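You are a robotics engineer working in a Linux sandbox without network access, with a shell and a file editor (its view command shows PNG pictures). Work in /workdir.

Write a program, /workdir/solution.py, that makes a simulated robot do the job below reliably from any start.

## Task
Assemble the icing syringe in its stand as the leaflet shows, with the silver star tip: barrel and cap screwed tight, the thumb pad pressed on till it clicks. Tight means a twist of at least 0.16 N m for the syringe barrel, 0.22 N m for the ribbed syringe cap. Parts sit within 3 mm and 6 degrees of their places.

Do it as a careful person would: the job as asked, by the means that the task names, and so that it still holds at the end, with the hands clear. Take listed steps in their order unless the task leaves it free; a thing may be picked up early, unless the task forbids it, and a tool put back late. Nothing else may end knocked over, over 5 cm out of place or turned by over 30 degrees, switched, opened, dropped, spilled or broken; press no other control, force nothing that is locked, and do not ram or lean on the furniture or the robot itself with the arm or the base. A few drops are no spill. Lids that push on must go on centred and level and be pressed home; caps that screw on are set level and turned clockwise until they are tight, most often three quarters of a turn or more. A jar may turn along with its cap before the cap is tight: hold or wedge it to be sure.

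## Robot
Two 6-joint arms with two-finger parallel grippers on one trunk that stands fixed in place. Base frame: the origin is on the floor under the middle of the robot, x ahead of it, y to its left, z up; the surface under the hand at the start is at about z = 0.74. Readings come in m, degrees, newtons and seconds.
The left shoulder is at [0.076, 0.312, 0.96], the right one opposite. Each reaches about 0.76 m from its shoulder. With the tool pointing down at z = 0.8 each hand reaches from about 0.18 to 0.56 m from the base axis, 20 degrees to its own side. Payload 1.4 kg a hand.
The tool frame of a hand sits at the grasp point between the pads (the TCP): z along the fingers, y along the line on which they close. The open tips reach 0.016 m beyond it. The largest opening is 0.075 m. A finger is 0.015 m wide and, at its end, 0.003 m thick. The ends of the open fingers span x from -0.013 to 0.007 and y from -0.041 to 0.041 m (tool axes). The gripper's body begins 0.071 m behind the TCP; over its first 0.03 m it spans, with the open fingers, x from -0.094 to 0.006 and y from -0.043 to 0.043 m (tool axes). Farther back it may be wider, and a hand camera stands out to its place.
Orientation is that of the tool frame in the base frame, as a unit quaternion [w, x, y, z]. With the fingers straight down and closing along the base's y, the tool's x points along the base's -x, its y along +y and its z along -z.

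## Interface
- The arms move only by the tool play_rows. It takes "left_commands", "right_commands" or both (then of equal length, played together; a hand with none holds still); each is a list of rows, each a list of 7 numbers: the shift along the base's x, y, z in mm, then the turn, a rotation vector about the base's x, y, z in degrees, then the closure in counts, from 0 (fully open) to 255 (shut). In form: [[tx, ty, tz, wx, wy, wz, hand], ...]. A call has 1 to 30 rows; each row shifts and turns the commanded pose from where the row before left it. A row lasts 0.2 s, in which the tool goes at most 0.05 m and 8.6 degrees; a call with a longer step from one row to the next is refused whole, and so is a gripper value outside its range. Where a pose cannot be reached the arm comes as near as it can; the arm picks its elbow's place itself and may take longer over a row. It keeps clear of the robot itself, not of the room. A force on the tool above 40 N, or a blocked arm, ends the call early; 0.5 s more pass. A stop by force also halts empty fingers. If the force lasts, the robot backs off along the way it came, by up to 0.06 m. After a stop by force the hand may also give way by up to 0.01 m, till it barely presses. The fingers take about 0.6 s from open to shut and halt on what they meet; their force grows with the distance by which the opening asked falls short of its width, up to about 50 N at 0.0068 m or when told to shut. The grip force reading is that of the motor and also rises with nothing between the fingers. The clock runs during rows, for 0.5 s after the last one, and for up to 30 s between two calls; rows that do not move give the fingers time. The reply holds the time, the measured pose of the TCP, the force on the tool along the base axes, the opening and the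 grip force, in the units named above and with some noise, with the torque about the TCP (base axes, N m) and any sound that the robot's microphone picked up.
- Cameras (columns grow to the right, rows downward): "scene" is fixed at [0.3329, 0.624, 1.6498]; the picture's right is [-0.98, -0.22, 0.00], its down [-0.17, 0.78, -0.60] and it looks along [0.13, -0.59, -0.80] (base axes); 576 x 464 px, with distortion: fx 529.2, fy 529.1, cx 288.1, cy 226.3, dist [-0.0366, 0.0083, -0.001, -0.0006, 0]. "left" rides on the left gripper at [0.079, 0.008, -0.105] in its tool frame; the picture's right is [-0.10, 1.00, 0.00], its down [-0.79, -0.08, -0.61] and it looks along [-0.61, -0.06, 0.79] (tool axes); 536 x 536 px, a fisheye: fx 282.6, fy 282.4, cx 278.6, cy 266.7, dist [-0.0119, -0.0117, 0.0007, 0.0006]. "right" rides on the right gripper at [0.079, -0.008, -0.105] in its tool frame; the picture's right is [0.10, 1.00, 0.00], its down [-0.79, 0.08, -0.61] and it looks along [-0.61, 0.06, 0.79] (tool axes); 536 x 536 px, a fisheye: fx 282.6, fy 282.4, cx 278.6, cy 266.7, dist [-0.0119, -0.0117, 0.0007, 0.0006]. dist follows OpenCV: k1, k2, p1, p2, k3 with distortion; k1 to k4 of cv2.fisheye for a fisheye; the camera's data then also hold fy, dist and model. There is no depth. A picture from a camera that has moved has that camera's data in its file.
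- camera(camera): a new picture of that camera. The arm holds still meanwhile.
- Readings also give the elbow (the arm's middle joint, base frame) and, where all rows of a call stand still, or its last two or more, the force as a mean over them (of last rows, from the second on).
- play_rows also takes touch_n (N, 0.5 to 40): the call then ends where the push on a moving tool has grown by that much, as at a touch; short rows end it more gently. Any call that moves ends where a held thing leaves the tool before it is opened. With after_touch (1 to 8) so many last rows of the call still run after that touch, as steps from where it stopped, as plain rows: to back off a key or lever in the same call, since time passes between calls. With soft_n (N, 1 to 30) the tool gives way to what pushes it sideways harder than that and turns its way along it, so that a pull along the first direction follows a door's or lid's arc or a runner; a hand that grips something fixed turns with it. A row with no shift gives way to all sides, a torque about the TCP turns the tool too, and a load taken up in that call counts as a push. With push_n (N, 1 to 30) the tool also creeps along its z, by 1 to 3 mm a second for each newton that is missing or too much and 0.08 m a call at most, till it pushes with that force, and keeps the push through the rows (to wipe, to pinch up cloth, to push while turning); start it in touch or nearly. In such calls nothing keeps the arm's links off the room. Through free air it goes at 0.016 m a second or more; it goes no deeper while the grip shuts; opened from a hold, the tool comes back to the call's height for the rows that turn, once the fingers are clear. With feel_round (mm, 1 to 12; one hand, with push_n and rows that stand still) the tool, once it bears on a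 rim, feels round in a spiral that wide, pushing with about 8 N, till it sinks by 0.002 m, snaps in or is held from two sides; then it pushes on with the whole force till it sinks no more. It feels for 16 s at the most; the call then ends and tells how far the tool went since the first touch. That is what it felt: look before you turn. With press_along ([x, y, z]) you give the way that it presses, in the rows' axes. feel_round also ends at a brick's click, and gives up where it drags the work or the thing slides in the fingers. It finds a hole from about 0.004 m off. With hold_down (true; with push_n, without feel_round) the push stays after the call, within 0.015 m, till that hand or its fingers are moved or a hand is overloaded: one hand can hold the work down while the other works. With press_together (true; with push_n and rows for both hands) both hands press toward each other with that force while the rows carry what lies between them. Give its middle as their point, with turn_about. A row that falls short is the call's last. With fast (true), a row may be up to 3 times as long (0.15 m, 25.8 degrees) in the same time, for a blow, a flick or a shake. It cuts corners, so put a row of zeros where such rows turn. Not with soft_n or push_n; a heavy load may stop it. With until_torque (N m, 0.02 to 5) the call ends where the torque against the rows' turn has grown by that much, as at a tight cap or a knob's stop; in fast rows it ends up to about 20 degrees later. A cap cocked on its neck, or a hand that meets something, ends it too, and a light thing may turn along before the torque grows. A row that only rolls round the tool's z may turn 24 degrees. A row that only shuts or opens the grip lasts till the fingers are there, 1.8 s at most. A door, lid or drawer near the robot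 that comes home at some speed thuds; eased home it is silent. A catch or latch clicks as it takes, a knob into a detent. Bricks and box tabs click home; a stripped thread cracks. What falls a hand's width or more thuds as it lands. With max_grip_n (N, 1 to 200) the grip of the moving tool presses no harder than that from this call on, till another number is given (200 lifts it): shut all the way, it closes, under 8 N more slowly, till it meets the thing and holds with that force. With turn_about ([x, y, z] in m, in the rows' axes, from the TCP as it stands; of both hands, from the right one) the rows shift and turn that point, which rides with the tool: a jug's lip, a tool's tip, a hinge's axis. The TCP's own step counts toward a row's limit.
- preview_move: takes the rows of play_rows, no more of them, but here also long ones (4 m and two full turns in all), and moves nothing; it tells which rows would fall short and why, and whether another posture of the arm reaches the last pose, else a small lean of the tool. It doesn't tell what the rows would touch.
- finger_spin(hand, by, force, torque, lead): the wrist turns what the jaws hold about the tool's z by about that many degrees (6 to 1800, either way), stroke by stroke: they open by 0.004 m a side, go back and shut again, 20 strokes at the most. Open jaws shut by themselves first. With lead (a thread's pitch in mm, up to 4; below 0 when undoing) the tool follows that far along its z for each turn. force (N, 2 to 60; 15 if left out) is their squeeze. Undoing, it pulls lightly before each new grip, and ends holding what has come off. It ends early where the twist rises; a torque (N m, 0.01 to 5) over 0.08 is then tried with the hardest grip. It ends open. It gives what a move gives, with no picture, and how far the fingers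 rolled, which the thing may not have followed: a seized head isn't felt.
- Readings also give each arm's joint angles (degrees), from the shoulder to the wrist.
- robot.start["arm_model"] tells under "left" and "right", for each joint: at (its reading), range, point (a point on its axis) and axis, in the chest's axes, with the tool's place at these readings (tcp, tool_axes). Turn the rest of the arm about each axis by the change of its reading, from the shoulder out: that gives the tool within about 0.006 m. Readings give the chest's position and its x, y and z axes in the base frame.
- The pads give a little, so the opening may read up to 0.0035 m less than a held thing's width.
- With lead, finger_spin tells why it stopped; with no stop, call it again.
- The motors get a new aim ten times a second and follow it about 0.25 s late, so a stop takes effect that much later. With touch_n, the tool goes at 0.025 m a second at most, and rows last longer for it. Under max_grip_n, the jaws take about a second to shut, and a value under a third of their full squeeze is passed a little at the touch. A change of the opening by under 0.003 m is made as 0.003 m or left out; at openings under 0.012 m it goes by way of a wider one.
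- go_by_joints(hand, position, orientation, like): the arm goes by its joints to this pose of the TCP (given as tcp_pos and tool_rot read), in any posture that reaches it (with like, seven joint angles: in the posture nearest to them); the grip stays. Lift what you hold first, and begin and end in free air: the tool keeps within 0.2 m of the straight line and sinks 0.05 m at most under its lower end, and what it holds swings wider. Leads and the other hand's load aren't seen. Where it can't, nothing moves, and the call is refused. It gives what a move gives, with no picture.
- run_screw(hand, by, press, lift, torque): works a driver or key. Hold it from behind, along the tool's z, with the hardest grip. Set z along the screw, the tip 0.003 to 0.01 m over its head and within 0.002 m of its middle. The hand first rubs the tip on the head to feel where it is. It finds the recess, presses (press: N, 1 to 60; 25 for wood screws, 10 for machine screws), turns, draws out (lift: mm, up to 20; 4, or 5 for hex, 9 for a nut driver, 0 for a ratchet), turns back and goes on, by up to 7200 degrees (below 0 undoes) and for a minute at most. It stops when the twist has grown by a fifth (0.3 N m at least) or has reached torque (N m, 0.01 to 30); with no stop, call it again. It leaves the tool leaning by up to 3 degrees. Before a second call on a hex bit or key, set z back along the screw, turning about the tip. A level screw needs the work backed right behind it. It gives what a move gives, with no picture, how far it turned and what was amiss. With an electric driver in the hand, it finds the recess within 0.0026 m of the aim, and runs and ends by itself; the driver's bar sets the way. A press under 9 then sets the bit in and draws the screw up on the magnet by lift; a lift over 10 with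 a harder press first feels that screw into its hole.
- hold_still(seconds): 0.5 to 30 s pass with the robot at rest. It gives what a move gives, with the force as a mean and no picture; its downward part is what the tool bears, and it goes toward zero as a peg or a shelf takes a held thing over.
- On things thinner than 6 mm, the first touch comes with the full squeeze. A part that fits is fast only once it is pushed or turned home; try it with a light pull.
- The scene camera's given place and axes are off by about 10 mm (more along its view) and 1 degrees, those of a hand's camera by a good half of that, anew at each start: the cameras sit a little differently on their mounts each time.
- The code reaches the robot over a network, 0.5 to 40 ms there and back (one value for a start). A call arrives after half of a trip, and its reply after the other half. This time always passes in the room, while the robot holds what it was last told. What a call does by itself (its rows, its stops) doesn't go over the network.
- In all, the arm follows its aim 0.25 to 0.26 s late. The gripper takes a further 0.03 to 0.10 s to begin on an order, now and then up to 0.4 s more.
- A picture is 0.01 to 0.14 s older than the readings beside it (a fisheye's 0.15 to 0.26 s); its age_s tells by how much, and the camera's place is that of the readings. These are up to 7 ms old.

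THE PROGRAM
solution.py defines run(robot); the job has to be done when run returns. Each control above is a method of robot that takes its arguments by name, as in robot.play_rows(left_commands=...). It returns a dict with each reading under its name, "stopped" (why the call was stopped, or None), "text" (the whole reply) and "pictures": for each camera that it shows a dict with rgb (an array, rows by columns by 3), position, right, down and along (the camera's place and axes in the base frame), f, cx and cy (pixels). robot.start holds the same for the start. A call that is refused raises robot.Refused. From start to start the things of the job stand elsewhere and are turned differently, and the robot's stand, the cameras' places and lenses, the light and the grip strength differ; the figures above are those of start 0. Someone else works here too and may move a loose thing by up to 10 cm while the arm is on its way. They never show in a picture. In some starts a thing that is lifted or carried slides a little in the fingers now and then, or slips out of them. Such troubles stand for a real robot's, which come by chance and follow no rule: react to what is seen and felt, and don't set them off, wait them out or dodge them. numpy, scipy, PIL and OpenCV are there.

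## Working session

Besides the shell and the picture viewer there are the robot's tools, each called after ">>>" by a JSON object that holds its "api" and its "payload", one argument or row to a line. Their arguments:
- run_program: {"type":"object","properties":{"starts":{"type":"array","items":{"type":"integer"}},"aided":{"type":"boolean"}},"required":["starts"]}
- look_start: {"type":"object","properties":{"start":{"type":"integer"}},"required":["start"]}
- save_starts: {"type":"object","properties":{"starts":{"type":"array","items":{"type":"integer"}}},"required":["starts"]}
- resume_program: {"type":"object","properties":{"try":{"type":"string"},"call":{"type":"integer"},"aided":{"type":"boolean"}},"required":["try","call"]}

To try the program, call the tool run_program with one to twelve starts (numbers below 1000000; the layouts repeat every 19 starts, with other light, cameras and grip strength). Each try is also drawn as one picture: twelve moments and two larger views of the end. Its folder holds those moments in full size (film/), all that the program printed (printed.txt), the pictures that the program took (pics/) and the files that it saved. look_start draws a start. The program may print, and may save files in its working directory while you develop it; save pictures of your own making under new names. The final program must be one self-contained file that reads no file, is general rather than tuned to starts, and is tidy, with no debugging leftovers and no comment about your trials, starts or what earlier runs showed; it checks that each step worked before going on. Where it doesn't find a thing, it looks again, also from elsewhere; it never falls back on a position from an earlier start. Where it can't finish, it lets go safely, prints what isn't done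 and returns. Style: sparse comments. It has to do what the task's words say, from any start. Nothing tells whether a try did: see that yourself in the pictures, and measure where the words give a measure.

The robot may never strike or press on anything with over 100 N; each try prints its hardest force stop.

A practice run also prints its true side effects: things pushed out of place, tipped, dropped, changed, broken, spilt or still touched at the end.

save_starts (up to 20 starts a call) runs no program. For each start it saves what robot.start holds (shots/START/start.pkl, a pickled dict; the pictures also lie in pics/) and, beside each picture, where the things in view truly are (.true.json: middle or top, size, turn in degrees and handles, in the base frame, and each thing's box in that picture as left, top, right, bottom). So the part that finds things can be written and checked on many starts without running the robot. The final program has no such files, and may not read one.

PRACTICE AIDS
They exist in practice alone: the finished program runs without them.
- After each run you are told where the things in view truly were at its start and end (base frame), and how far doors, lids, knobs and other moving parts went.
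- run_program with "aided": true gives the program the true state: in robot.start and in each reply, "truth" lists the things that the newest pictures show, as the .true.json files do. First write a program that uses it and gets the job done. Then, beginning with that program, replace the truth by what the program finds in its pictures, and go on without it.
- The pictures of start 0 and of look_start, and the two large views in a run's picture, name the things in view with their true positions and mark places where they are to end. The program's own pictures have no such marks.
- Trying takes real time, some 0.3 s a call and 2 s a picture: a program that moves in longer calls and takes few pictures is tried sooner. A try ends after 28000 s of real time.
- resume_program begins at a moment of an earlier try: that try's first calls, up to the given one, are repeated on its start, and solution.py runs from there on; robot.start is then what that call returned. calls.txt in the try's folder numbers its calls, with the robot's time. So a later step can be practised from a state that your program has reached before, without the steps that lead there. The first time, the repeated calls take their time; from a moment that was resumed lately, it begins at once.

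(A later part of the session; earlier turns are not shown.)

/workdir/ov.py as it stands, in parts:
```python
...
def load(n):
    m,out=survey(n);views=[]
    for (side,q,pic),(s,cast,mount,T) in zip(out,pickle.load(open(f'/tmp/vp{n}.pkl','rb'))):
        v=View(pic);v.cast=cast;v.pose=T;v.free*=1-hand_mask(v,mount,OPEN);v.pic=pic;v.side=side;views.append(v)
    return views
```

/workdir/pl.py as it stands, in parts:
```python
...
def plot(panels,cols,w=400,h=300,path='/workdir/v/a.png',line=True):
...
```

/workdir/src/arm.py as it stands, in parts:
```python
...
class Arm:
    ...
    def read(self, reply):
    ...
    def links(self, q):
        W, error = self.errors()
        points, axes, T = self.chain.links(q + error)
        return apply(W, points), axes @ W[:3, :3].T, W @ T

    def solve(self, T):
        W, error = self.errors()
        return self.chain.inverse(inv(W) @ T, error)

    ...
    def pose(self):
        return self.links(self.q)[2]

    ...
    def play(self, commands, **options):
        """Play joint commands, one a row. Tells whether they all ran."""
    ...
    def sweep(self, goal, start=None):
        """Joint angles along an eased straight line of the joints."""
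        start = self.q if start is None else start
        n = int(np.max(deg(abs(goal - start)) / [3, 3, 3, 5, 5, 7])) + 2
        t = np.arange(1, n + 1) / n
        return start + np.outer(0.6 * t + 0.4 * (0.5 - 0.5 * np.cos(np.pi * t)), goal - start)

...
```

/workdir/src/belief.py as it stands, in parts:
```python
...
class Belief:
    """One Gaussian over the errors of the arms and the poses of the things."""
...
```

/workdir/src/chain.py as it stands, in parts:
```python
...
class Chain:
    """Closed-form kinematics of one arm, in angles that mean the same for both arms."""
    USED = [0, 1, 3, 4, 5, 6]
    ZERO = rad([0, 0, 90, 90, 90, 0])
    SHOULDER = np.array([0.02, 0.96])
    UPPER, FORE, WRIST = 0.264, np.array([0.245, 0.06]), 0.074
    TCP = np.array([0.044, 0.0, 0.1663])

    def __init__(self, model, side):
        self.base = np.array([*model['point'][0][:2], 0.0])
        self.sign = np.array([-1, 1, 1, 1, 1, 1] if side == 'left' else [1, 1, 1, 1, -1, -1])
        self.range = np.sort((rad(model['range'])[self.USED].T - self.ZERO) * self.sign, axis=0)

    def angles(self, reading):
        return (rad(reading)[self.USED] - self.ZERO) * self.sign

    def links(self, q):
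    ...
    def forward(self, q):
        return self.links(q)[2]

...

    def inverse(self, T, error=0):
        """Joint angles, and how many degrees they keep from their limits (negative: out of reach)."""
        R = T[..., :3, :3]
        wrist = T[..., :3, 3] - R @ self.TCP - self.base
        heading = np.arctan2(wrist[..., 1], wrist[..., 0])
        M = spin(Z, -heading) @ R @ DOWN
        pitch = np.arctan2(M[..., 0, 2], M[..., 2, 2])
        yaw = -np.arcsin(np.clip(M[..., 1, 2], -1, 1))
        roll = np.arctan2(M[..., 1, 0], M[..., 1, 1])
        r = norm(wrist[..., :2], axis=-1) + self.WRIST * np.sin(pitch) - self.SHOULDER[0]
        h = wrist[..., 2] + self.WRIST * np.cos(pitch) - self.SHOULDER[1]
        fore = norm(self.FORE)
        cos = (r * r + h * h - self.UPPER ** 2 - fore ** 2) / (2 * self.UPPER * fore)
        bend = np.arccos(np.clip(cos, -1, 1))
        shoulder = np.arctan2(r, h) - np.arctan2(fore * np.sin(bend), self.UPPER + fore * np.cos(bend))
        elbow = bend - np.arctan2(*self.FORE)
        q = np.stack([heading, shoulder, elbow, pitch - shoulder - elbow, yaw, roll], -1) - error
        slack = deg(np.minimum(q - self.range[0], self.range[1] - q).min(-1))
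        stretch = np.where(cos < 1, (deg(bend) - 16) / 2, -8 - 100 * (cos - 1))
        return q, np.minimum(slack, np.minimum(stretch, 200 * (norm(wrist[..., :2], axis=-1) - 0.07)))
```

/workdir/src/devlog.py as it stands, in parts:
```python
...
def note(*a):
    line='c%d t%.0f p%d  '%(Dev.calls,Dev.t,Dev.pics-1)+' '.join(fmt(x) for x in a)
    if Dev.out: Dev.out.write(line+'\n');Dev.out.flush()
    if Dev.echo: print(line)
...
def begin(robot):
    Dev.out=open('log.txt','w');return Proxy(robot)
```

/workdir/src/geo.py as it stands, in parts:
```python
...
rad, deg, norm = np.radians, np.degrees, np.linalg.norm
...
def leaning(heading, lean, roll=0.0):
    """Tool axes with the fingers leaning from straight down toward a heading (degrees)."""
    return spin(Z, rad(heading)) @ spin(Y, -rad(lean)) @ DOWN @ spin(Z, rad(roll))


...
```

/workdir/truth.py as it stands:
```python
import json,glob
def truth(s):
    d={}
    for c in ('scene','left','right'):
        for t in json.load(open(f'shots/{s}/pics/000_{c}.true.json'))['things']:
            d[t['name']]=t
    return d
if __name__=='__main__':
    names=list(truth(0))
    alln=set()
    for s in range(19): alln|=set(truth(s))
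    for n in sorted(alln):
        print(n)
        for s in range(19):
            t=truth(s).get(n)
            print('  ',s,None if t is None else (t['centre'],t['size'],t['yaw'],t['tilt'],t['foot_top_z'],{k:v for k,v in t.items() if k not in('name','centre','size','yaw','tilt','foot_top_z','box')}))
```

```bash
cd /workdir && cat > t13.py <<'E'
import sys,pickle,numpy as np
sys.path[:0]=['src']
from arm import *
np.set_printoptions(precision=2,suppress=True,linewidth=200)
def gravity(ch,q):
    pts,ax,T=ch.links(q)
    hand=pts[4]+0.07*T[:3,2]
    masses=[(1.0,(pts[1]+pts[2])/2,2),(1.1,(pts[2]+pts[3])/2,3),(.45,(pts[3]+pts[4])/2,4),(.75,hand,6)]
    return np.array([sum(m*9.81*np.cross(p-pts[j],-Z)@ax[j] for m,p,n in masses if j<n) for j in range(6)])
rows=[]
for st in(1,8,5):
    s=pickle.load(open('shots/%d/start.pkl'%st,'rb'))
    for side,mode,c,q0,q in pickle.load(open('runs/021_start%d/rec.pkl'%st,'rb')):
        ch=Chain(s['arm_model'][side],side)
        if mode=='home': print(st,side,deg(c-q));continue
        rows.append((st*2+(side=='left'),mode=='rows',np.sign(c-q0),deg(c-q),gravity(ch,q),deg(q),abs(deg(q-q0))))
who,mode,way,trail,G,q,mv=map(np.array,zip(*rows))
for j in range(6):
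  for m in(0,1):
    k=(mode==m)&(mv[:,j]>.3)
    A=np.c_[way[k,j],way[k,j]*abs(G[k,j]),np.ones(k.sum()),G[k,j]]
    if j==0:A=A[:,[0,2]]
    c=np.linalg.lstsq(A,trail[k,j],rcond=None)[0];r=trail[k,j]-A@c
    per=[np.linalg.lstsq(np.c_[way[k,j],np.ones(k.sum())][who[k]==w],r[who[k]==w],rcond=None)[0] for w in np.unique(who)]
    print('J%d'%(j+1),'rows' if m else 'join',k.sum(),c,'res %.2f mad %.2f'%(r.std(),1.48*np.median(abs(r))),'G',np.percentile(G[k,j],[5,95]),'per f',np.array(per)[:,0],'b',np.array(per)[:,1])
E
python t13.py
```

```text
1 left [-0.03  0.   -0.01 -0.01 -0.02  0.  ]
1 right [0. 0. 0. 0. 0. 0.]
8 left [-0.02 -0.01 -0.01  0.   -0.01  0.  ]
8 right [-0.02  0.02 -0.04  0.05 -0.01 -0.  ]
5 left [0. 0. 0. 0. 0. 0.]
5 right [ 0.04  0.04 -0.04  0.01 -0.03  0.01]
J1 join 168 [0.44 0.  ] res 0.13 mad 0.14 G [0. 0.] per f [ 0.12 -0.04  0.11 -0.13  0.05 -0.11] b [ 0.02  0.01 -0.   -0.01 -0.    0.03]
J1 rows 168 [0.44 0.01] res 0.14 mad 0.13 G [0. 0.] per f [ 0.08 -0.02  0.11 -0.12  0.01 -0.07] b [-0.01 -0.   -0.01  0.    0.    0.01]
J2 join 162 [ 0.12  0.19 -0.09 -0.03] res 0.15 mad 0.17 G [2.56 9.56] per f [ 0.04 -0.07 -0.07  0.03  0.04  0.04] b [ 0.01  0.03 -0.02  0.01  0.02 -0.04]
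J2 rows 163 [ 0.43  0.13 -0.07 -0.02] res 0.18 mad 0.19 G [2.41 9.47] per f [ 0.08 -0.03 -0.06 -0.01  0.01  0.02] b [-0.01 -0.02  0.01 -0.06  0.04  0.02]
J3 join 166 [ 0.17  0.19 -0.9   0.15] res 0.21 mad 0.22 G [4.42 5.04] per f [-0.   -0.01  0.04 -0.09  0.01  0.04] b [-0.01  0.01 -0.01  0.01 -0.04  0.03]
J3 rows 168 [ 1.18 -0.04 -0.48  0.07] res 0.29 mad 0.27 G [4.43 5.02] per f [ 0.14 -0.01 -0.07 -0.08 -0.13  0.09] b [-0.06  0.09  0.03 -0.03 -0.12 -0.04]
J4 join 168 [ 1.08  0.38  0.06 -0.19] res 0.16 mad 0.16 G [0.1  0.76] per f [ 0.04 -0.04  0.04 -0.01  0.02 -0.06] b [ 0.05 -0.   -0.04 -0.03  0.02 -0.02]
J4 rows 168 [ 0.63  0.43  0.01 -0.08] res 0.24 mad 0.20 G [0.12 0.76] per f [ 0.04  0.05 -0.09  0.01  0.08 -0.07] b [ 0.03 -0.02 -0.07  0.06  0.07 -0.01]
J5 join 168 [ 1.18  0.61 -0.02 -0.87] res 0.12 mad 0.11 G [-0.16  0.15] per f [ 0.01  0.    0.01 -0.02 -0.02  0.01] b [-0.01  0.03 -0.03 -0.01  0.04 -0.03]
J5 rows 168 [ 0.81  0.52 -0.03 -0.9 ] res 0.14 mad 0.14 G [-0.17  0.14] per f [-0.01 -0.02  0.    0.    0.02  0.01] b [ 0.02 -0.01  0.01 -0.01 -0.    0.01]
J6 join 168 [ 1.24 -0.    0.   -0.  ] res 0.10 mad 0.10 G [-0.  0.] per f [-0.01  0.03  0.06  0.02 -0.06 -0.01] b [ 0.03 -0.04  0.02  0.   -0.   -0.02]
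J6 rows 168 [ 0.8   0.   -0.01  0.  ] res 0.15 mad 0.16 G [-0.  0.] per f [-0.01  0.02  0.06  0.04 -0.07 -0.03] b [ 0.01  0.01  0.03 -0.02 -0.01 -0.01]
```

```bash
cd /workdir && python truth.py | cut -c1-260; cat t12.py
```

```text
chilled buttercream roll
   0 ([0.458, 0.329, 0.781], [0.032, 0.032, 0.062], 102.0, 0, [0.75, 0.812], {})
   1 ([0.562, 0.369, 0.781], [0.032, 0.032, 0.062], -111.0, 0, [0.75, 0.812], {})
   2 ([0.519, 0.369, 0.771], [0.032, 0.032, 0.062], -7.0, 0, [0.74, 0.802], {})
   3 ([0.458, 0.353, 0.781], [0.032, 0.032, 0.062], -37.0, 0, [0.75, 0.812], {})
   4 ([0.481, 0.187, 0.781], [0.032, 0.032, 0.062], -4.0, 0, [0.75, 0.812], {})
   5 ([0.589, 0.328, 0.781], [0.032, 0.032, 0.062], 180.0, 0, [0.75, 0.812], {})
   6 ([0.55, 0.274, 0.781], [0.032, 0.032, 0.062], -130.0, 0, [0.75, 0.812], {})
   7 ([0.589, 0.387, 0.756], [0.032, 0.032, 0.062], 90.0, 90, [0.736, 0.776], {})
   8 ([0.549, 0.349, 0.781], [0.032, 0.032, 0.062], 118.0, 0, [0.75, 0.812], {})
   9 ([0.552, 0.464, 0.771], [0.032, 0.032, 0.062], 88.0, 0, [0.74, 0.802], {})
   10 ([0.553, 0.345, 0.781], [0.032, 0.032, 0.062], 116.0, 0, [0.75, 0.812], {})
   11 ([0.543, 0.422, 0.771], [0.032, 0.032, 0.062], 102.0, 0, [0.74, 0.802], {})
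   12 ([0.543, 0.235, 0.781], [0.032, 0.032, 0.062], 118.0, 0, [0.75, 0.812], {})
   13 ([0.466, 0.479, 0.781], [0.032, 0.032, 0.062], -60.0, 0, [0.75, 0.812], {})
   14 ([0.63, 0.347, 0.756], [0.032, 0.032, 0.062], 91.0, 90, [0.74, 0.772], {})
   15 ([0.507, 0.498, 0.756], [0.032, 0.032, 0.062], 179.0, 90, [0.734, 0.778], {})
   16 ([0.46, 0.241, 0.781], [0.032, 0.032, 0.062], -129.0, 0, [0.75, 0.812], {})
   17 ([0.588, 0.312, 0.756], [0.032, 0.032, 0.062], -90.0, 90, [0.734, 0.778], {})
   18 ([0.542, 0.275, 0.781], [0.032, 0.032, 0.062], 146.0, 0, [0.75, 0.812], {})
collared plain tip
   0 ([0.522, 0.287, 0.781], [0.024, 0.024, 0.053], -90.0, 0, [0.754, 0.807], {})
   1 ([0.522, 0.237, 0.781], [0.024, 0.024, 0.053], -90.0, 0, [0.754, 0.807], {})
   2 ([0.522, 0.187, 0.781], [0.024, 0.024, 0.053], -90.0, 0, [0.754, 0.807], {})
   3 ([0.522, 0.237, 0.781], [0.024, 0.024, 0.053], -90.0, 0, [0.754, 0.807], {})
   4 ([0.522, 0.137, 0.781], [0.024, 0.024, 0.053], -90.0, 0, [0.754, 0.807], {})
   5 ([0.522, 0.237, 0.781], [0.024, 0.024, 0.053], -90.0, 0, [0.754, 0.807], {})
   6 None
   7 ([0.472, 0.237, 0.781], [0.024, 0.024, 0.053], -90.0, 0, [0.754, 0.807], {})
   8 ([0.522, 0.237, 0.781], [0.024, 0.024, 0.053], -90.0, 0, [0.754, 0.807], {})
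   9 ([0.472, 0.287, 0.781], [0.024, 0.024, 0.053], -90.0, 0, [0.754, 0.807], {})
   10 ([0.572, 0.187, 0.781], [0.024, 0.024, 0.053], -90.0, 0, [0.754, 0.807], {})
   11 ([0.522, 0.237, 0.781], [0.024, 0.024, 0.053], -90.0, 0, [0.754, 0.807], {})
   12 ([0.522, 0.137, 0.781], [0.024, 0.024, 0.053], -90.0, 0, [0.754, 0.807], {})
   13 ([0.522, 0.337, 0.781], [0.024, 0.024, 0.053], -90.0, 0, [0.754, 0.807], {})
   14 ([0.522, 0.237, 0.781], [0.024, 0.024, 0.053], -90.0, 0, [0.754, 0.807], {})
   15 ([0.522, 0.287, 0.781], [0.024, 0.024, 0.053], -90.0, 0, [0.754, 0.807], {})
   16 ([0.522, 0.187, 0.781], [0.024, 0.024, 0.053], -90.0, 0, [0.754, 0.807], {})
   17 ([0.472, 0.187, 0.781], [0.024, 0.024, 0.053], -90.0, 0, [0.754, 0.807], {})
   18 ([0.522, 0.137, 0.781], [0.024, 0.024, 0.053], -90.0, 0, [0.754, 0.807], {})
collared star tip
   0 ([0.477, 0.259, 0.776], [0.024, 0.024, 0.053], -77.0, 0, [0.75, 0.803], {})
   1 ([0.477, 0.221, 0.776], [0.024, 0.024, 0.053], 9.0, 0, [0.75, 0.803], {})
   2 ([0.485, 0.127, 0.776], [0.024, 0.024, 0.053], -13.0, 0, [0.75, 0.803], {})
   3 ([0.439, 0.16, 0.766], [0.024, 0.024, 0.053], 114.0, 0, [0.74, 0.793], {})
   4 ([0.574, 0.129, 0.776], [0.024, 0.024, 0.053], -22.0, 0, [0.75, 0.803], {})
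   5 ([0.476, 0.062, 0.776], [0.024, 0.024, 0.053], -38.0, 0, [0.75, 0.803], {})
   6 ([0.511, 0.097, 0.776], [0.024, 0.024, 0.053], 53.0, 0, [0.75, 0.803], {})
   7 ([0.395, 0.327, 0.766], [0.024, 0.024, 0.053], 176.0, 0, [0.74, 0.793], {})
   8 ([0.47, 0.109, 0.776], [0.024, 0.024, 0.053], 100.0, 0, [0.75, 0.803], {})
   9 ([0.421, 0.306, 0.776], [0.024, 0.024, 0.053], -140.0, 0, [0.75, 0.803], {})
   10 ([0.61, 0.205, 0.776], [0.024, 0.024, 0.053], -13.0, 0, [0.75, 0.803], {})
   11 ([0.489, 0.185, 0.776], [0.024, 0.024, 0.053], 22.0, 0, [0.75, 0.803], {})
   12 ([0.619, 0.094, 0.749], [0.024, 0.024, 0.053], 89.0, 82, [0.729, 0.769], {})
   13 ([0.619, 0.197, 0.749], [0.024, 0.024, 0.053], -128.0, 82, [0.732, 0.766], {})
   14 ([0.482, 0.143, 0.776], [0.024, 0.024, 0.053], -132.0, 0, [0.75, 0.803], {})
   15 ([0.406, 0.335, 0.749], [0.024, 0.024, 0.053], 82.0, 82, [0.729, 0.769], {})
   16 ([0.599, 0.048, 0.766], [0.024, 0.024, 0.053], -5.0, 0, [0.74, 0.793], {})
   17 ([0.392, 0.271, 0.766], [0.024, 0.024, 0.053], -6.0, 0, [0.74, 0.793], {})
   18 ([0.44, 0.271, 0.766], [0.024, 0.024, 0.053], 25.0, 0, [0.74, 0.793], {})
ribbed syringe cap
   0 ([0.494, -0.171, 0.758], [0.049, 0.049, 0.017], -167.0, 0, [0.75, 0.767], {})
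   1 ([0.522, -0.3, 0.758], [0.049, 0.049, 0.017], -90.0, 0, [0.75, 0.767], {})
   2 ([0.59, -0.465, 0.754], [0.049, 0.049, 0.017], -15.0, 13, [0.738, 0.77], {})
   3 ([0.516, -0.333, 0.758], [0.049, 0.049, 0.017], 118.0, 0, [0.75, 0.767], {})
   4 ([0.586, -0.471, 0.758], [0.049, 0.049, 0.017], -93.0, 0, [0.75, 0.767], {})
   5 ([0.581, -0.349, 0.758], [0.049, 0.049, 0.017], 88.0, 0, [0.75, 0.767], {})
   6 ([0.572, -0.4, 0.758], [0.049, 0.049, 0.017], -90.0, 0, [0.75, 0.767], {})
   7 ([0.472, -0.3, 0.758], [0.049, 0.049, 0.017], -90.0, 0, [0.75, 0.767], {})
   8 ([0.59, -0.375, 0.758], [0.049, 0.049, 0.017], -113.0, 0, [0.75, 0.767], {})
   9 ([0.551, -0.293, 0.756], [0.049, 0.049, 0.017], -79.0, 19, [0.739, 0.773], {})
   10 ([0.488, -0.391, 0.755], [0.049, 0.049, 0.017], -35.0, 16, [0.737, 0.773], {})
   11 ([0.558, -0.315, 0.758], [0.049, 0.049, 0.017], -45.0, 0, [0.75, 0.767], {})
   12 ([0.522, -0.4, 0.758], [0.049, 0.049, 0.017], -90.0, 0, [0.75, 0.767], {})
   13 ([0.534, -0.236, 0.758], [0.049, 0.049, 0.017], -22.0, 0, [0.75, 0.767], {})
   14 ([0.514, -0.322, 0.758], [0.049, 0.049, 0.017], 139.0, 0, [0.75, 0.767], {})
   15 ([0.581, -0.257, 0.758], [0.049, 0.049, 0.017], -142.0, 0, [0.75, 0.767], {})
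   16 ([0.556, -0.353, 0.758], [0.049, 0.049, 0.017], -17.0, 0, [0.75, 0.767], {})
   17 ([0.539, -0.26, 0.758], [0.049, 0.049, 0.017], 160.0, 0, [0.75, 0.767], {})
   18 ([0.486, -0.373, 0.758], [0.049, 0.049, 0.017], -112.0, 0, [0.75, 0.767], {})
six-sided syringe nose
   0 ([0.465, 0.177, 0.765], [0.04, 0.046, 0.03], 93.0, 0, [0.75, 0.78], {})
   1 ([0.573, 0.199, 0.765], [0.04, 0.046, 0.03], 12.0, 0, [0.75, 0.78], {})
   2 ([0.557, 0.078, 0.765], [0.04, 0.046, 0.03], 31.0, 0, [0.75, 0.78], {})
   3 ([0.568, 0.138, 0.765], [0.04, 0.046, 0.03], 51.0, 0, [0.75, 0.78], {})
   4 ([0.465, 0.011, 0.765], [0.04, 0.046, 0.03], -111.0, 0, [0.75, 0.78], {})
   5 ([0.522, 0.115, 0.765], [0.04, 0.046, 0.03], -90.0, 0, [0.75, 0.78], {})
   6 ([0.484, 0.183, 0.76], [0.04, 0.046, 0.03], -179.0, 17, [0.74, 0.781], {})
   7 ([0.383, 0.22, 0.76], [0.04, 0.046, 0.03], -3.0, 16, [0.74, 0.78], {})
   8 ([0.577, 0.14, 0.765], [0.04, 0.046, 0.03], -59.0, 0, [0.75, 0.78], {})
   9 ([0.386, 0.197, 0.761], [0.04, 0.046, 0.03], 3.0, 18, [0.74, 0.781], {})
   10 ([0.48, 0.19, 0.76], [0.04, 0.046, 0.03], 115.0, 15, [0.737, 0.782], {})
   11 ([0.485, 0.115, 0.765], [0.04, 0.046, 0.03], 32.0, 0, [0.75, 0.78], {})
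   12 ([0.557, -0.043, 0.765], [0.04, 0.046, 0.03], -77.0, 0, [0.75, 0.78], {})
   13 ([0.591, 0.27, 0.765], [0.04, 0.046, 0.03], -168.0, 0, [0.75, 0.78], {})
   14 ([0.438, 0.228, 0.761], [0.04, 0.046, 0.03], 60.0, 19, [0.737, 0.785], {})
   15 ([0.442, 0.283, 0.762], [0.04, 0.046, 0.03], 87.0, 21, [0.74, 0.785], {})
   16 ([0.462, 0.115, 0.765], [0.04, 0.046, 0.03], -138.0, 0, [0.75, 0.78], {})
   17 ([0.408, 0.12, 0.765], [0.04, 0.046, 0.03], -11.0, 0, [0.75, 0.78], {})
   18 ([0.587, 0.155, 0.765], [0.04, 0.046, 0.03], -6.0, 0, [0.75, 0.78], {})
syringe barrel
   0 ([0.555, 0.341, 0.772], [0.044, 0.044, 0.112], 132.0, 90, [0.75, 0.794], {})
   1 ([0.46, 0.32, 0.772], [0.044, 0.044, 0.112], 109.0, 90, [0.75, 0.794], {})
   2 ([0.457, 0.281, 0.772], [0.044, 0.044, 0.112], -90.0, 90, [0.75, 0.794], {})
   3 ([0.545, 0.291, 0.772], [0.044, 0.044, 0.112], 47.0, 90, [0.75, 0.794], {})
   4 ([0.687, 0.352, 0.762], [0.044, 0.044, 0.112], -157.0, 90, [0.738, 0.786], {})
   5 ([0.503, 0.381, 0.772], [0.044, 0.044, 0.112], -112.0, 90, [0.75, 0.794], {})
   6 ([0.629, 0.321, 0.769], [0.044, 0.044, 0.112], 142.0, 82, [0.738, 0.8], {})
   7 ([0.467, 0.417, 0.769], [0.044, 0.044, 0.112], 130.0, 100, [0.735, 0.803], {})
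   8 ([0.47, 0.297, 0.772], [0.044, 0.044, 0.112], -34.0, 90, [0.75, 0.794], {})
   9 ([0.553, 0.392, 0.77], [0.044, 0.044, 0.112], -1.0, 82, [0.735, 0.804], {})
   10 ([0.612, 0.463, 0.762], [0.044, 0.044, 0.112], -73.0, 90, [0.731, 0.793], {})
   11 ([0.581, 0.353, 0.772], [0.044, 0.044, 0.112], -144.0, 90, [0.75, 0.794], {})
   12 ([0.469, 0.21, 0.772], [0.044, 0.044, 0.112], -97.0, 90, [0.747, 0.796], {})
   13 ([0.55, 0.456, 0.772], [0.044, 0.044, 0.112], 139.0, 90, [0.748, 0.796], {})
   14 ([0.487, 0.379, 0.772], [0.044, 0.044, 0.112], -46.0, 90, [0.747, 0.796], {})
   15 ([0.588, 0.361, 0.772], [0.044, 0.044, 0.112], -133.0, 90, [0.75, 0.794], {})
   16 ([0.581, 0.325, 0.772], [0.044, 0.044, 0.112], 5.0, 90, [0.75, 0.794], {})
   17 ([0.461, 0.378, 0.768], [0.044, 0.044, 0.112], 129.0, 99, [0.735, 0.801], {})
   18 ([0.507, 0.199, 0.772], [0.044, 0.044, 0.112], -169.0, 90, [0.75, 0.794], {})
syringe leaflet
   0 None
   1 None
   2 ([0.763, -0.245, 0.873], [0.42, 0.193, 0.265], -92.0, 0, [0.74, 1.005], {})
   3 None
   4 None
   5 None
   6 None
   7 None
   8 None
   9 None
   10 None
   11 None
   12 None
   13 None
   14 None
   15 None
   16 None
   17 None
   18 None
syringe parts board
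   0 None
   1 None
   2 ([0.522, -0.05, 0.763], [0.8, 0.14, 0.046], -90.0, 0, [0.74, 0.786], {})
   3 ([0.522, 0.0, 0.763], [0.8, 0.14, 0.046], -90.0, 0, [0.74, 0.786], {})
   4 ([0.522, -0.1, 0.763], [0.8, 0.14, 0.046], -90.0, 0, [0.74, 0.786], {})
   5 ([0.522, 0.0, 0.763], [0.8, 0.14, 0.046], -90.0, 0, [0.74, 0.786], {})
   6 None
   7 ([0.472, 0.0, 0.763], [0.8, 0.14, 0.046], -90.0, 0, [0.74, 0.786], {})
   8 ([0.522, 0.0, 0.763], [0.8, 0.14, 0.046], -90.0, 0, [0.74, 0.786], {})
   9 None
   10 None
   11 None
   12 None
   13 ([0.522, 0.1, 0.763], [0.8, 0.14, 0.046], -90.0, 0, [0.74, 0.786], {})
   14 ([0.522, 0.0, 0.763], [0.8, 0.14, 0.046], -90.0, 0, [0.74, 0.786], {})
   15 None
   16 ([0.522, -0.05, 0.763], [0.8, 0.14, 0.046], -90.0, 0, [0.74, 0.786], {})
   17 ([0.472, -0.05, 0.763], [0.8, 0.14, 0.046], -90.0, 0, [0.74, 0.786], {})
   18 ([0.522, -0.1, 0.763], [0.8, 0.14, 0.046], -90.0, 0, [0.74, 0.786], {})
syringe plunger
   0 ([0.573, -0.052, 0.792], [0.033, 0.033, 0.084], 80.0, 0, [0.75, 0.834], {})
   1 ([0.515, -0.355, 0.792], [0.033, 0.033, 0.084], 176.0, 0, [0.75, 0.834], {})
   2 ([0.382, -0.202, 0.751], [0.033, 0.033, 0.084], 107.0, 99, [0.723, 0.779], {})
   3 ([0.637, -0.107, 0.766], [0.033, 0.033, 0.084], 111.0, 75, [0.733, 0.799], {})
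   4 ([0.553, -0.195, 0.792], [0.033, 0.033, 0.084], 52.0, 0, [0.75, 0.834], {})
   5 ([0.552, -0.108, 0.792], [0.033, 0.033, 0.084], -43.0, 0, [0.75, 0.834], {})
   6 ([0.638, -0.204, 0.792], [0.033, 0.033, 0.084], -35.0, 0, [0.75, 0.834], {})
   7 ([0.6, -0.282, 0.773], [0.033, 0.033, 0.084], -157.0, 61, [0.736, 0.81], {})
   8 ([0.564, -0.11, 0.792], [0.033, 0.033, 0.084], -69.0, 0, [0.75, 0.834], {})
   9 ([0.472, -0.065, 0.792], [0.033, 0.033, 0.084], -90.0, 0, [0.75, 0.834], {})
   10 ([0.536, -0.095, 0.792], [0.033, 0.033, 0.084], 20.0, 0, [0.75, 0.834], {})
   11 ([0.582, -0.178, 0.792], [0.033, 0.033, 0.084], 106.0, 0, [0.75, 0.834], {})
   12 ([0.637, -0.417, 0.751], [0.033, 0.033, 0.084], 97.0, 99, [0.722, 0.78], {})
   13 ([0.379, 0.275, 0.751], [0.033, 0.033, 0.084], 79.0, 99, [0.722, 0.78], {})
   14 ([0.499, -0.12, 0.792], [0.033, 0.033, 0.084], 22.0, 0, [0.75, 0.834], {})
   15 ([0.582, -0.053, 0.792], [0.033, 0.033, 0.084], -46.0, 0, [0.75, 0.834], {})
   16 ([0.58, 0.144, 0.792], [0.033, 0.033, 0.084], -56.0, 0, [0.75, 0.834], {})
   17 ([0.502, -0.193, 0.792], [0.033, 0.033, 0.084], -31.0, 0, [0.75, 0.834], {})
   18 ([0.554, -0.208, 0.792], [0.033, 0.033, 0.084], -110.0, 0, [0.75, 0.834], {})
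syringe stand
   0 ([0.522, 0.05, 0.782], [0.12, 0.12, 0.064], -90.0, 0, [0.75, 0.814], {})
   1 ([0.507, 0.015, 0.782], [0.12, 0.12, 0.064], -179.0, 0, [0.75, 0.814], {})
   2 ([0.522, -0.05, 0.782], [0.12, 0.12, 0.064], -90.0, 0, [0.75, 0.814], {})
   3 ([0.546, 0.006, 0.782], [0.12, 0.12, 0.064], 11.0, 0, [0.75, 0.814], {})
   4 ([0.522, -0.1, 0.782], [0.12, 0.12, 0.064], -90.0, 0, [0.75, 0.814], {})
   5 ([0.587, -0.005, 0.782], [0.12, 0.12, 0.064], 83.0, 0, [0.75, 0.814], {})
   6 ([0.524, -0.106, 0.782], [0.12, 0.12, 0.064], 89.0, 0, [0.75, 0.814], {})
   7 ([0.558, 0.001, 0.78], [0.12, 0.12, 0.064], -100.0, 8, [0.739, 0.821], {})
   8 ([0.522, 0.0, 0.782], [0.12, 0.12, 0.064], -90.0, 0, [0.75, 0.814], {})
   9 ([0.533, 0.055, 0.782], [0.12, 0.12, 0.064], -15.0, 0, [0.75, 0.814], {})
   10 ([0.515, 0.023, 0.782], [0.12, 0.12, 0.064], -157.0, 0, [0.75, 0.814], {})
   11 ([0.568, -0.007, 0.782], [0.12, 0.12, 0.064], -178.0, 0, [0.75, 0.814], {})
   12 ([0.504, -0.154, 0.782], [0.12, 0.12, 0.064], 101.0, 0, [0.75, 0.814], {})
   13 ([0.502, 0.077, 0.782], [0.12, 0.12, 0.064], 85.0, 0, [0.75, 0.814], {})
   14 ([0.533, 0.01, 0.782], [0.12, 0.12, 0.064], -1.0, 0, [0.75, 0.814], {})
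   15 ([0.522, 0.05, 0.782], [0.12, 0.12, 0.064], -90.0, 0, [0.75, 0.814], {})
   16 ([0.608, -0.046, 0.78], [0.12, 0.12, 0.064], -80.0, 8, [0.739, 0.821], {})
   17 ([0.559, 0.056, 0.78], [0.12, 0.12, 0.064], -47.0, 8, [0.736, 0.823], {})
   18 ([0.522, -0.1, 0.782], [0.12, 0.12, 0.064], -90.0, 0, [0.75, 0.814], {})
thumb pad
   0 ([0.632, -0.308, 0.75], [0.032, 0.032, 0.02], 34.0, 180, [0.74, 0.76], {})
   1 ([0.59, -0.324, 0.76], [0.032, 0.032, 0.02], -45.0, 0, [0.75, 0.77], {})
   2 ([0.436, -0.313, 0.75], [0.032, 0.032, 0.02], 123.0, 0, [0.74, 0.76], {})
   3 ([0.59, -0.323, 0.76], [0.032, 0.032, 0.02], 154.0, 0, [0.75, 0.77], {})
   4 ([0.435, -0.429, 0.75], [0.032, 0.032, 0.02], 12.0, 0, [0.74, 0.76], {})
   5 ([0.522, -0.372, 0.76], [0.032, 0.032, 0.02], -90.0, 0, [0.75, 0.77], {})
   6 ([0.608, -0.541, 0.75], [0.032, 0.032, 0.02], -35.0, 180, [0.74, 0.76], {})
   7 ([0.478, -0.411, 0.751], [0.032, 0.032, 0.02], 11.0, 3, [0.739, 0.762], {})
   8 ([0.477, -0.115, 0.76], [0.032, 0.032, 0.02], -25.0, 0, [0.75, 0.77], {})
   9 ([0.411, -0.099, 0.76], [0.032, 0.032, 0.02], -68.0, 0, [0.75, 0.77], {})
   10 ([0.63, -0.465, 0.753], [0.032, 0.032, 0.02], 159.0, 53, [0.729, 0.777], {})
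   11 ([0.52, -0.198, 0.76], [0.032, 0.032, 0.02], -115.0, 0, [0.75, 0.77], {})
   12 ([0.435, -0.405, 0.75], [0.032, 0.032, 0.02], 54.0, 0, [0.74, 0.76], {})
   13 ([0.545, -0.314, 0.751], [0.032, 0.032, 0.02], -28.0, 3, [0.739, 0.762], {})
   14 ([0.563, -0.396, 0.76], [0.032, 0.032, 0.02], 170.0, 0, [0.75, 0.77], {})
   15 ([0.584, -0.362, 0.751], [0.032, 0.032, 0.02], 75.0, 3, [0.739, 0.762], {})
   16 ([0.44, -0.339, 0.751], [0.032, 0.032, 0.02], -118.0, 3, [0.739, 0.762], {})
   17 ([0.499, -0.42, 0.76], [0.032, 0.032, 0.02], 73.0, 0, [0.75, 0.77], {})
   18 ([0.59, -0.478, 0.76], [0.032, 0.032, 0.02], -127.0, 0, [0.75, 0.77], {})
winged finger grip
   0 ([0.579, -0.148, 0.754], [0.106, 0.051, 0.009], -88.0, 0, [0.75, 0.759], {})
   1 ([0.559, -0.204, 0.754], [0.106, 0.051, 0.009], -79.0, 0, [0.75, 0.759], {})
   2 ([0.547, -0.251, 0.754], [0.106, 0.051, 0.009], -30.0, 0, [0.75, 0.759], {})
   3 ([0.461, -0.224, 0.754], [0.106, 0.051, 0.009], -59.0, 0, [0.75, 0.759], {})
   4 ([0.522, -0.303, 0.754], [0.106, 0.051, 0.009], -30.0, 0, [0.75, 0.759], {})
   5 ([0.459, -0.202, 0.754], [0.106, 0.051, 0.009], 128.0, 0, [0.75, 0.759], {})
   6 ([0.496, -0.291, 0.753], [0.106, 0.051, 0.009], -79.0, 19, [0.737, 0.768], {})
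   7 ([0.491, -0.194, 0.754], [0.106, 0.051, 0.009], -31.0, 0, [0.75, 0.759], {})
   8 ([0.473, -0.185, 0.754], [0.106, 0.051, 0.009], -12.0, 0, [0.75, 0.759], {})
   9 ([0.415, -0.206, 0.754], [0.106, 0.051, 0.009], -63.0, 0, [0.75, 0.759], {})
   10 ([0.572, -0.253, 0.754], [0.106, 0.051, 0.009], -30.0, 0, [0.75, 0.759], {})
   11 ([0.437, -0.218, 0.751], [0.106, 0.051, 0.009], -105.0, 15, [0.737, 0.765], {})
   12 ([0.522, -0.303, 0.754], [0.106, 0.051, 0.009], -30.0, 0, [0.75, 0.759], {})
   13 ([0.45, -0.058, 0.754], [0.106, 0.051, 0.009], -86.0, 23, [0.739, 0.77], {})
   14 ([0.522, -0.203, 0.754], [0.106, 0.051, 0.009], -30.0, 0, [0.75, 0.759], {})
   15 ([0.463, -0.224, 0.754], [0.106, 0.051, 0.009], -30.0, 0, [0.75, 0.759], {})
   16 ([0.479, -0.241, 0.754], [0.106, 0.051, 0.009], -144.0, 0, [0.75, 0.759], {})
   17 ([0.403, -0.227, 0.754], [0.106, 0.051, 0.009], 103.0, 0, [0.75, 0.759], {})
   18 ([0.487, -0.259, 0.754], [0.106, 0.051, 0.009], -81.0, 0, [0.75, 0.759], {})
"offline planner test"
from t10 import *
from grasp import *
def setup(n):
    r=Fake(n);S=Scene.__new__(Scene);S.belief=Belief();S.arms=[Arm(r,s,S.belief) for s in('left','right')]
    S.things={k:Thing(k,s,S.belief) for k,s in SH.items()}
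    for k,T in pickle.load(open(f'/tmp/found{n}.pkl','rb')).items(): S[k].put(T,spread(0,0))
    return S
STEP=[('stand',None,.03,180),('nose',56,.025,180),('tip',41.8,.06,180),('barrel',76,.035,1),('roll',76+66,.055,180),('plunger',157,.045,180),('grip',168.3,.08,180),('cap',177,.075,1),('pad',233,.025,25)]
if __name__=='__main__':
  for n in map(int,sys.argv[1:]):
    S=setup(n);out='%2d'%n;t0=time.time()
    for k,z,rise,steep in STEP:
        t=S[k]
        if k=='stand': goal=pose(p=free_spots(S,t,[(0.32,-0.06)])[0]);out+=' (%.2f %.2f)'%tuple(goal[:2,3])
        else: goal=S['stand'].pose@pose(p=[0,0,z/1000])
        goals=goal[None] if k!='grip' else goal@pose(spin(Z,rad(np.arange(0,180,15))))
        out+=' |'+k[:3]
        try:
            P=Plan(S,t,goals,rise,steep)
            for i in range(4):
                arm,G,w=P.pick();T=t.pose@G;arm.q=arm.solve(T)[0];arm.gap=w
                out+=' %s%.1f b%.0f l%.0f'%(arm.side[0].upper(),P.cost,angle(G[:3,2],-Z),angle(T[:3,2],-Z))
                dest,final=P.place(arm)
                if dest is None: raise Stuck('')
                t.put(dest,spread(0,0));out+='>%.0f'%angle((dest@G)[:3,2],-Z)
                if final: break
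        except Stuck: out+=' STUCK!!!'
        t.put(goal if k!='roll' else S['stand'].pose@pose(p=[0,0,.095]),spread(0,0))
    print(out,'%.0fs'%(time.time()-t0),flush=True)
```

```bash
cd /workdir && python - <<'E'
import re
s=open('src/chain.py').read()
s=s.replace('''    def inverse(self, T, error=0):''','''    def friction(self, q):
        """Half width and middle of the band of commands within which each joint stays where it is."""
        points, axes, T = self.links(q)
        centres = np.concatenate([(points[..., 1:4, :] + points[..., 2:5, :]) / 2, points[..., 4:5, :] + 0.07 * T[..., None, :3, 2]], -2)
        levers = np.cross(centres[..., None, :, :] - points[..., None, :], -Z)
        load = np.sum(np.sum(levers * axes[..., None, :], -1) * self.WEIGHTS, -1)
        return (rad([0.44, 0.35, 1.0, 0.65, 0.8, 0.8] + abs(load) * [0, 0.15, 0, 0.43, 0.5, 0]),
                rad([0, -0.08, -0.17, 0, 0, 0] - load * [0, 0.025, 0, 0.12, 0.9, 0]))

    def inverse(self, T, error=0):''')
s=s.replace('''    TCP = np.array([0.044, 0.0, 0.1663])
''','''    TCP = np.array([0.044, 0.0, 0.1663])
    WEIGHTS = np.array([9.8, 10.8, 4.4, 7.4]) * (np.arange(6)[:, None] < [2, 3, 4, 6])
''')
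open('src/chain.py','w').write(s)
E
cat > solution.py <<'E'
import sys,os
os.environ['OMP_NUM_THREADS']=os.environ['OPENBLAS_NUM_THREADS']='1'
sys.path[:0]=['/workdir/src']
from devlog import *
from work import *
def run(robot):
    robot=begin(robot);t0=time.time()
    rec=[];rng=np.random.default_rng(0);B=Belief();side='left'
    arm=Arm(robot,side,B)
    def go(c):
        T=arm.chain.forward(c)
        arm.read(robot.go_by_joints(hand=side,position=T[:3,3].tolist(),orientation=Rotation.from_matrix(T[:3,:3]).as_quat(scalar_first=True).tolist()));arm.aim=T
    g,s=arm.solve(pose(leaning(-50,18),(.31,-.03,.87)));note(deg(g).tolist())
    arm.play(arm.sweep(g))
    for i in range(40):
        for j in range(6):
            f,b=arm.chain.friction(arm.q);q0=arm.q
            way=np.sign(g[j]-arm.q[j]+rad(.5)*rng.normal());step=rad(rng.uniform(0,[.5,1,.8,1.2,1.2,1.2][j]))
            c=q0+b;c[j]+=way*(f[j]+step)
            go(c);rec.append((j,way,deg(step),deg(arm.q-q0)))
    pickle.dump(rec,open('rec.pkl','wb'));note(time.time()-t0)
E
```

```text
(no output)
```

>>> {"api": "run_program", "payload": {
  "starts": [1]
}}

```text
start 1: the program ran to its end; ended at 184 s after 242 calls; force stops 0; side effects: none; picture: runs/022_start1/film.png
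truly, at the start (base frame, m): syringe stand middle [0.507, 0.015, 0.782], turned -179.0 degrees; six-sided syringe nose middle [0.573, 0.199, 0.765], turned 12.0 degrees; collared star tip middle [0.477, 0.221, 0.776], turned 9.0 degrees; chilled buttercream roll middle [0.562, 0.369, 0.781], turned -111.0 degrees; syringe plunger middle [0.515, -0.355, 0.792], turned 176.0 degrees; winged finger grip middle [0.559, -0.204, 0.754], turned -79.0 degrees; syringe barrel middle [0.46, 0.32, 0.772], turned 109.0 degrees; ribbed syringe cap middle [0.522, -0.3, 0.758], turned -90.0 degrees; thumb pad middle [0.59, -0.324, 0.76], turned -45.0 degrees; collared plain tip middle [0.522, 0.237, 0.781], turned -90.0 degrees
truly, at the end (base frame, m): syringe stand middle [0.507, 0.015, 0.782], turned -179.0 degrees; six-sided syringe nose middle [0.573, 0.199, 0.765], turned 12.0 degrees; collared star tip middle [0.477, 0.221, 0.776], turned 9.0 degrees; chilled buttercream roll middle [0.562, 0.369, 0.781], turned -111.0 degrees; syringe plunger middle [0.515, -0.355, 0.792], turned 176.0 degrees; winged finger grip middle [0.559, -0.204, 0.754], turned -79.0 degrees; syringe barrel middle [0.46, 0.32, 0.772], turned 109.0 degrees; ribbed syringe cap middle [0.522, -0.3, 0.758], turned -90.0 degrees; thumb pad middle [0.59, -0.324, 0.76], turned -45.0 degrees; syringe parts board middle [0.522, 0.0, 0.763], turned -90.0 degrees; collared plain tip middle [0.522, 0.237, 0.781], turned -90.0 degrees
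```

```bash
cd /workdir && cat runs/022_start1/log.txt | head -14 | cut -c1-300; python - <<'E'
import pickle,numpy as np
from pl import plot
np.set_printoptions(precision=2,suppress=True,linewidth=200)
j,way,step,mv=map(np.array,zip(*pickle.load(open('runs/022_start1/rec.pkl','rb'))))
P=[]
for k in range(6):
    P.append(('J%d'%(k+1),[(step[(j==k)&(way==w)],w*mv[(j==k)&(way==w),k]) for w in(1,-1)]))
    print(k,'idle joints move',mv[j==k].std(0))
plot(P,3,420,300,line=False)
E
```

```text
c0 t0 p-1  [-52.92060573824174, 27.749601251715113, 4.8603687186346205, -50.588095288797746, 0.9021632907604465, 2.7778907666670505]
c242 t184 p-1  70.57
0 idle joints move [0.3  0.03 0.02 0.02 0.05 0.1 ]
1 idle joints move [0.08 0.58 0.05 0.05 0.04 0.03]
2 idle joints move [0.05 0.11 0.51 0.05 0.03 0.03]
3 idle joints move [0.04 0.03 0.09 0.54 0.03 0.05]
4 idle joints move [0.05 0.03 0.02 0.18 0.62 0.03]
5 idle joints move [0.05 0.02 0.02 0.03 0.1  0.51]
```

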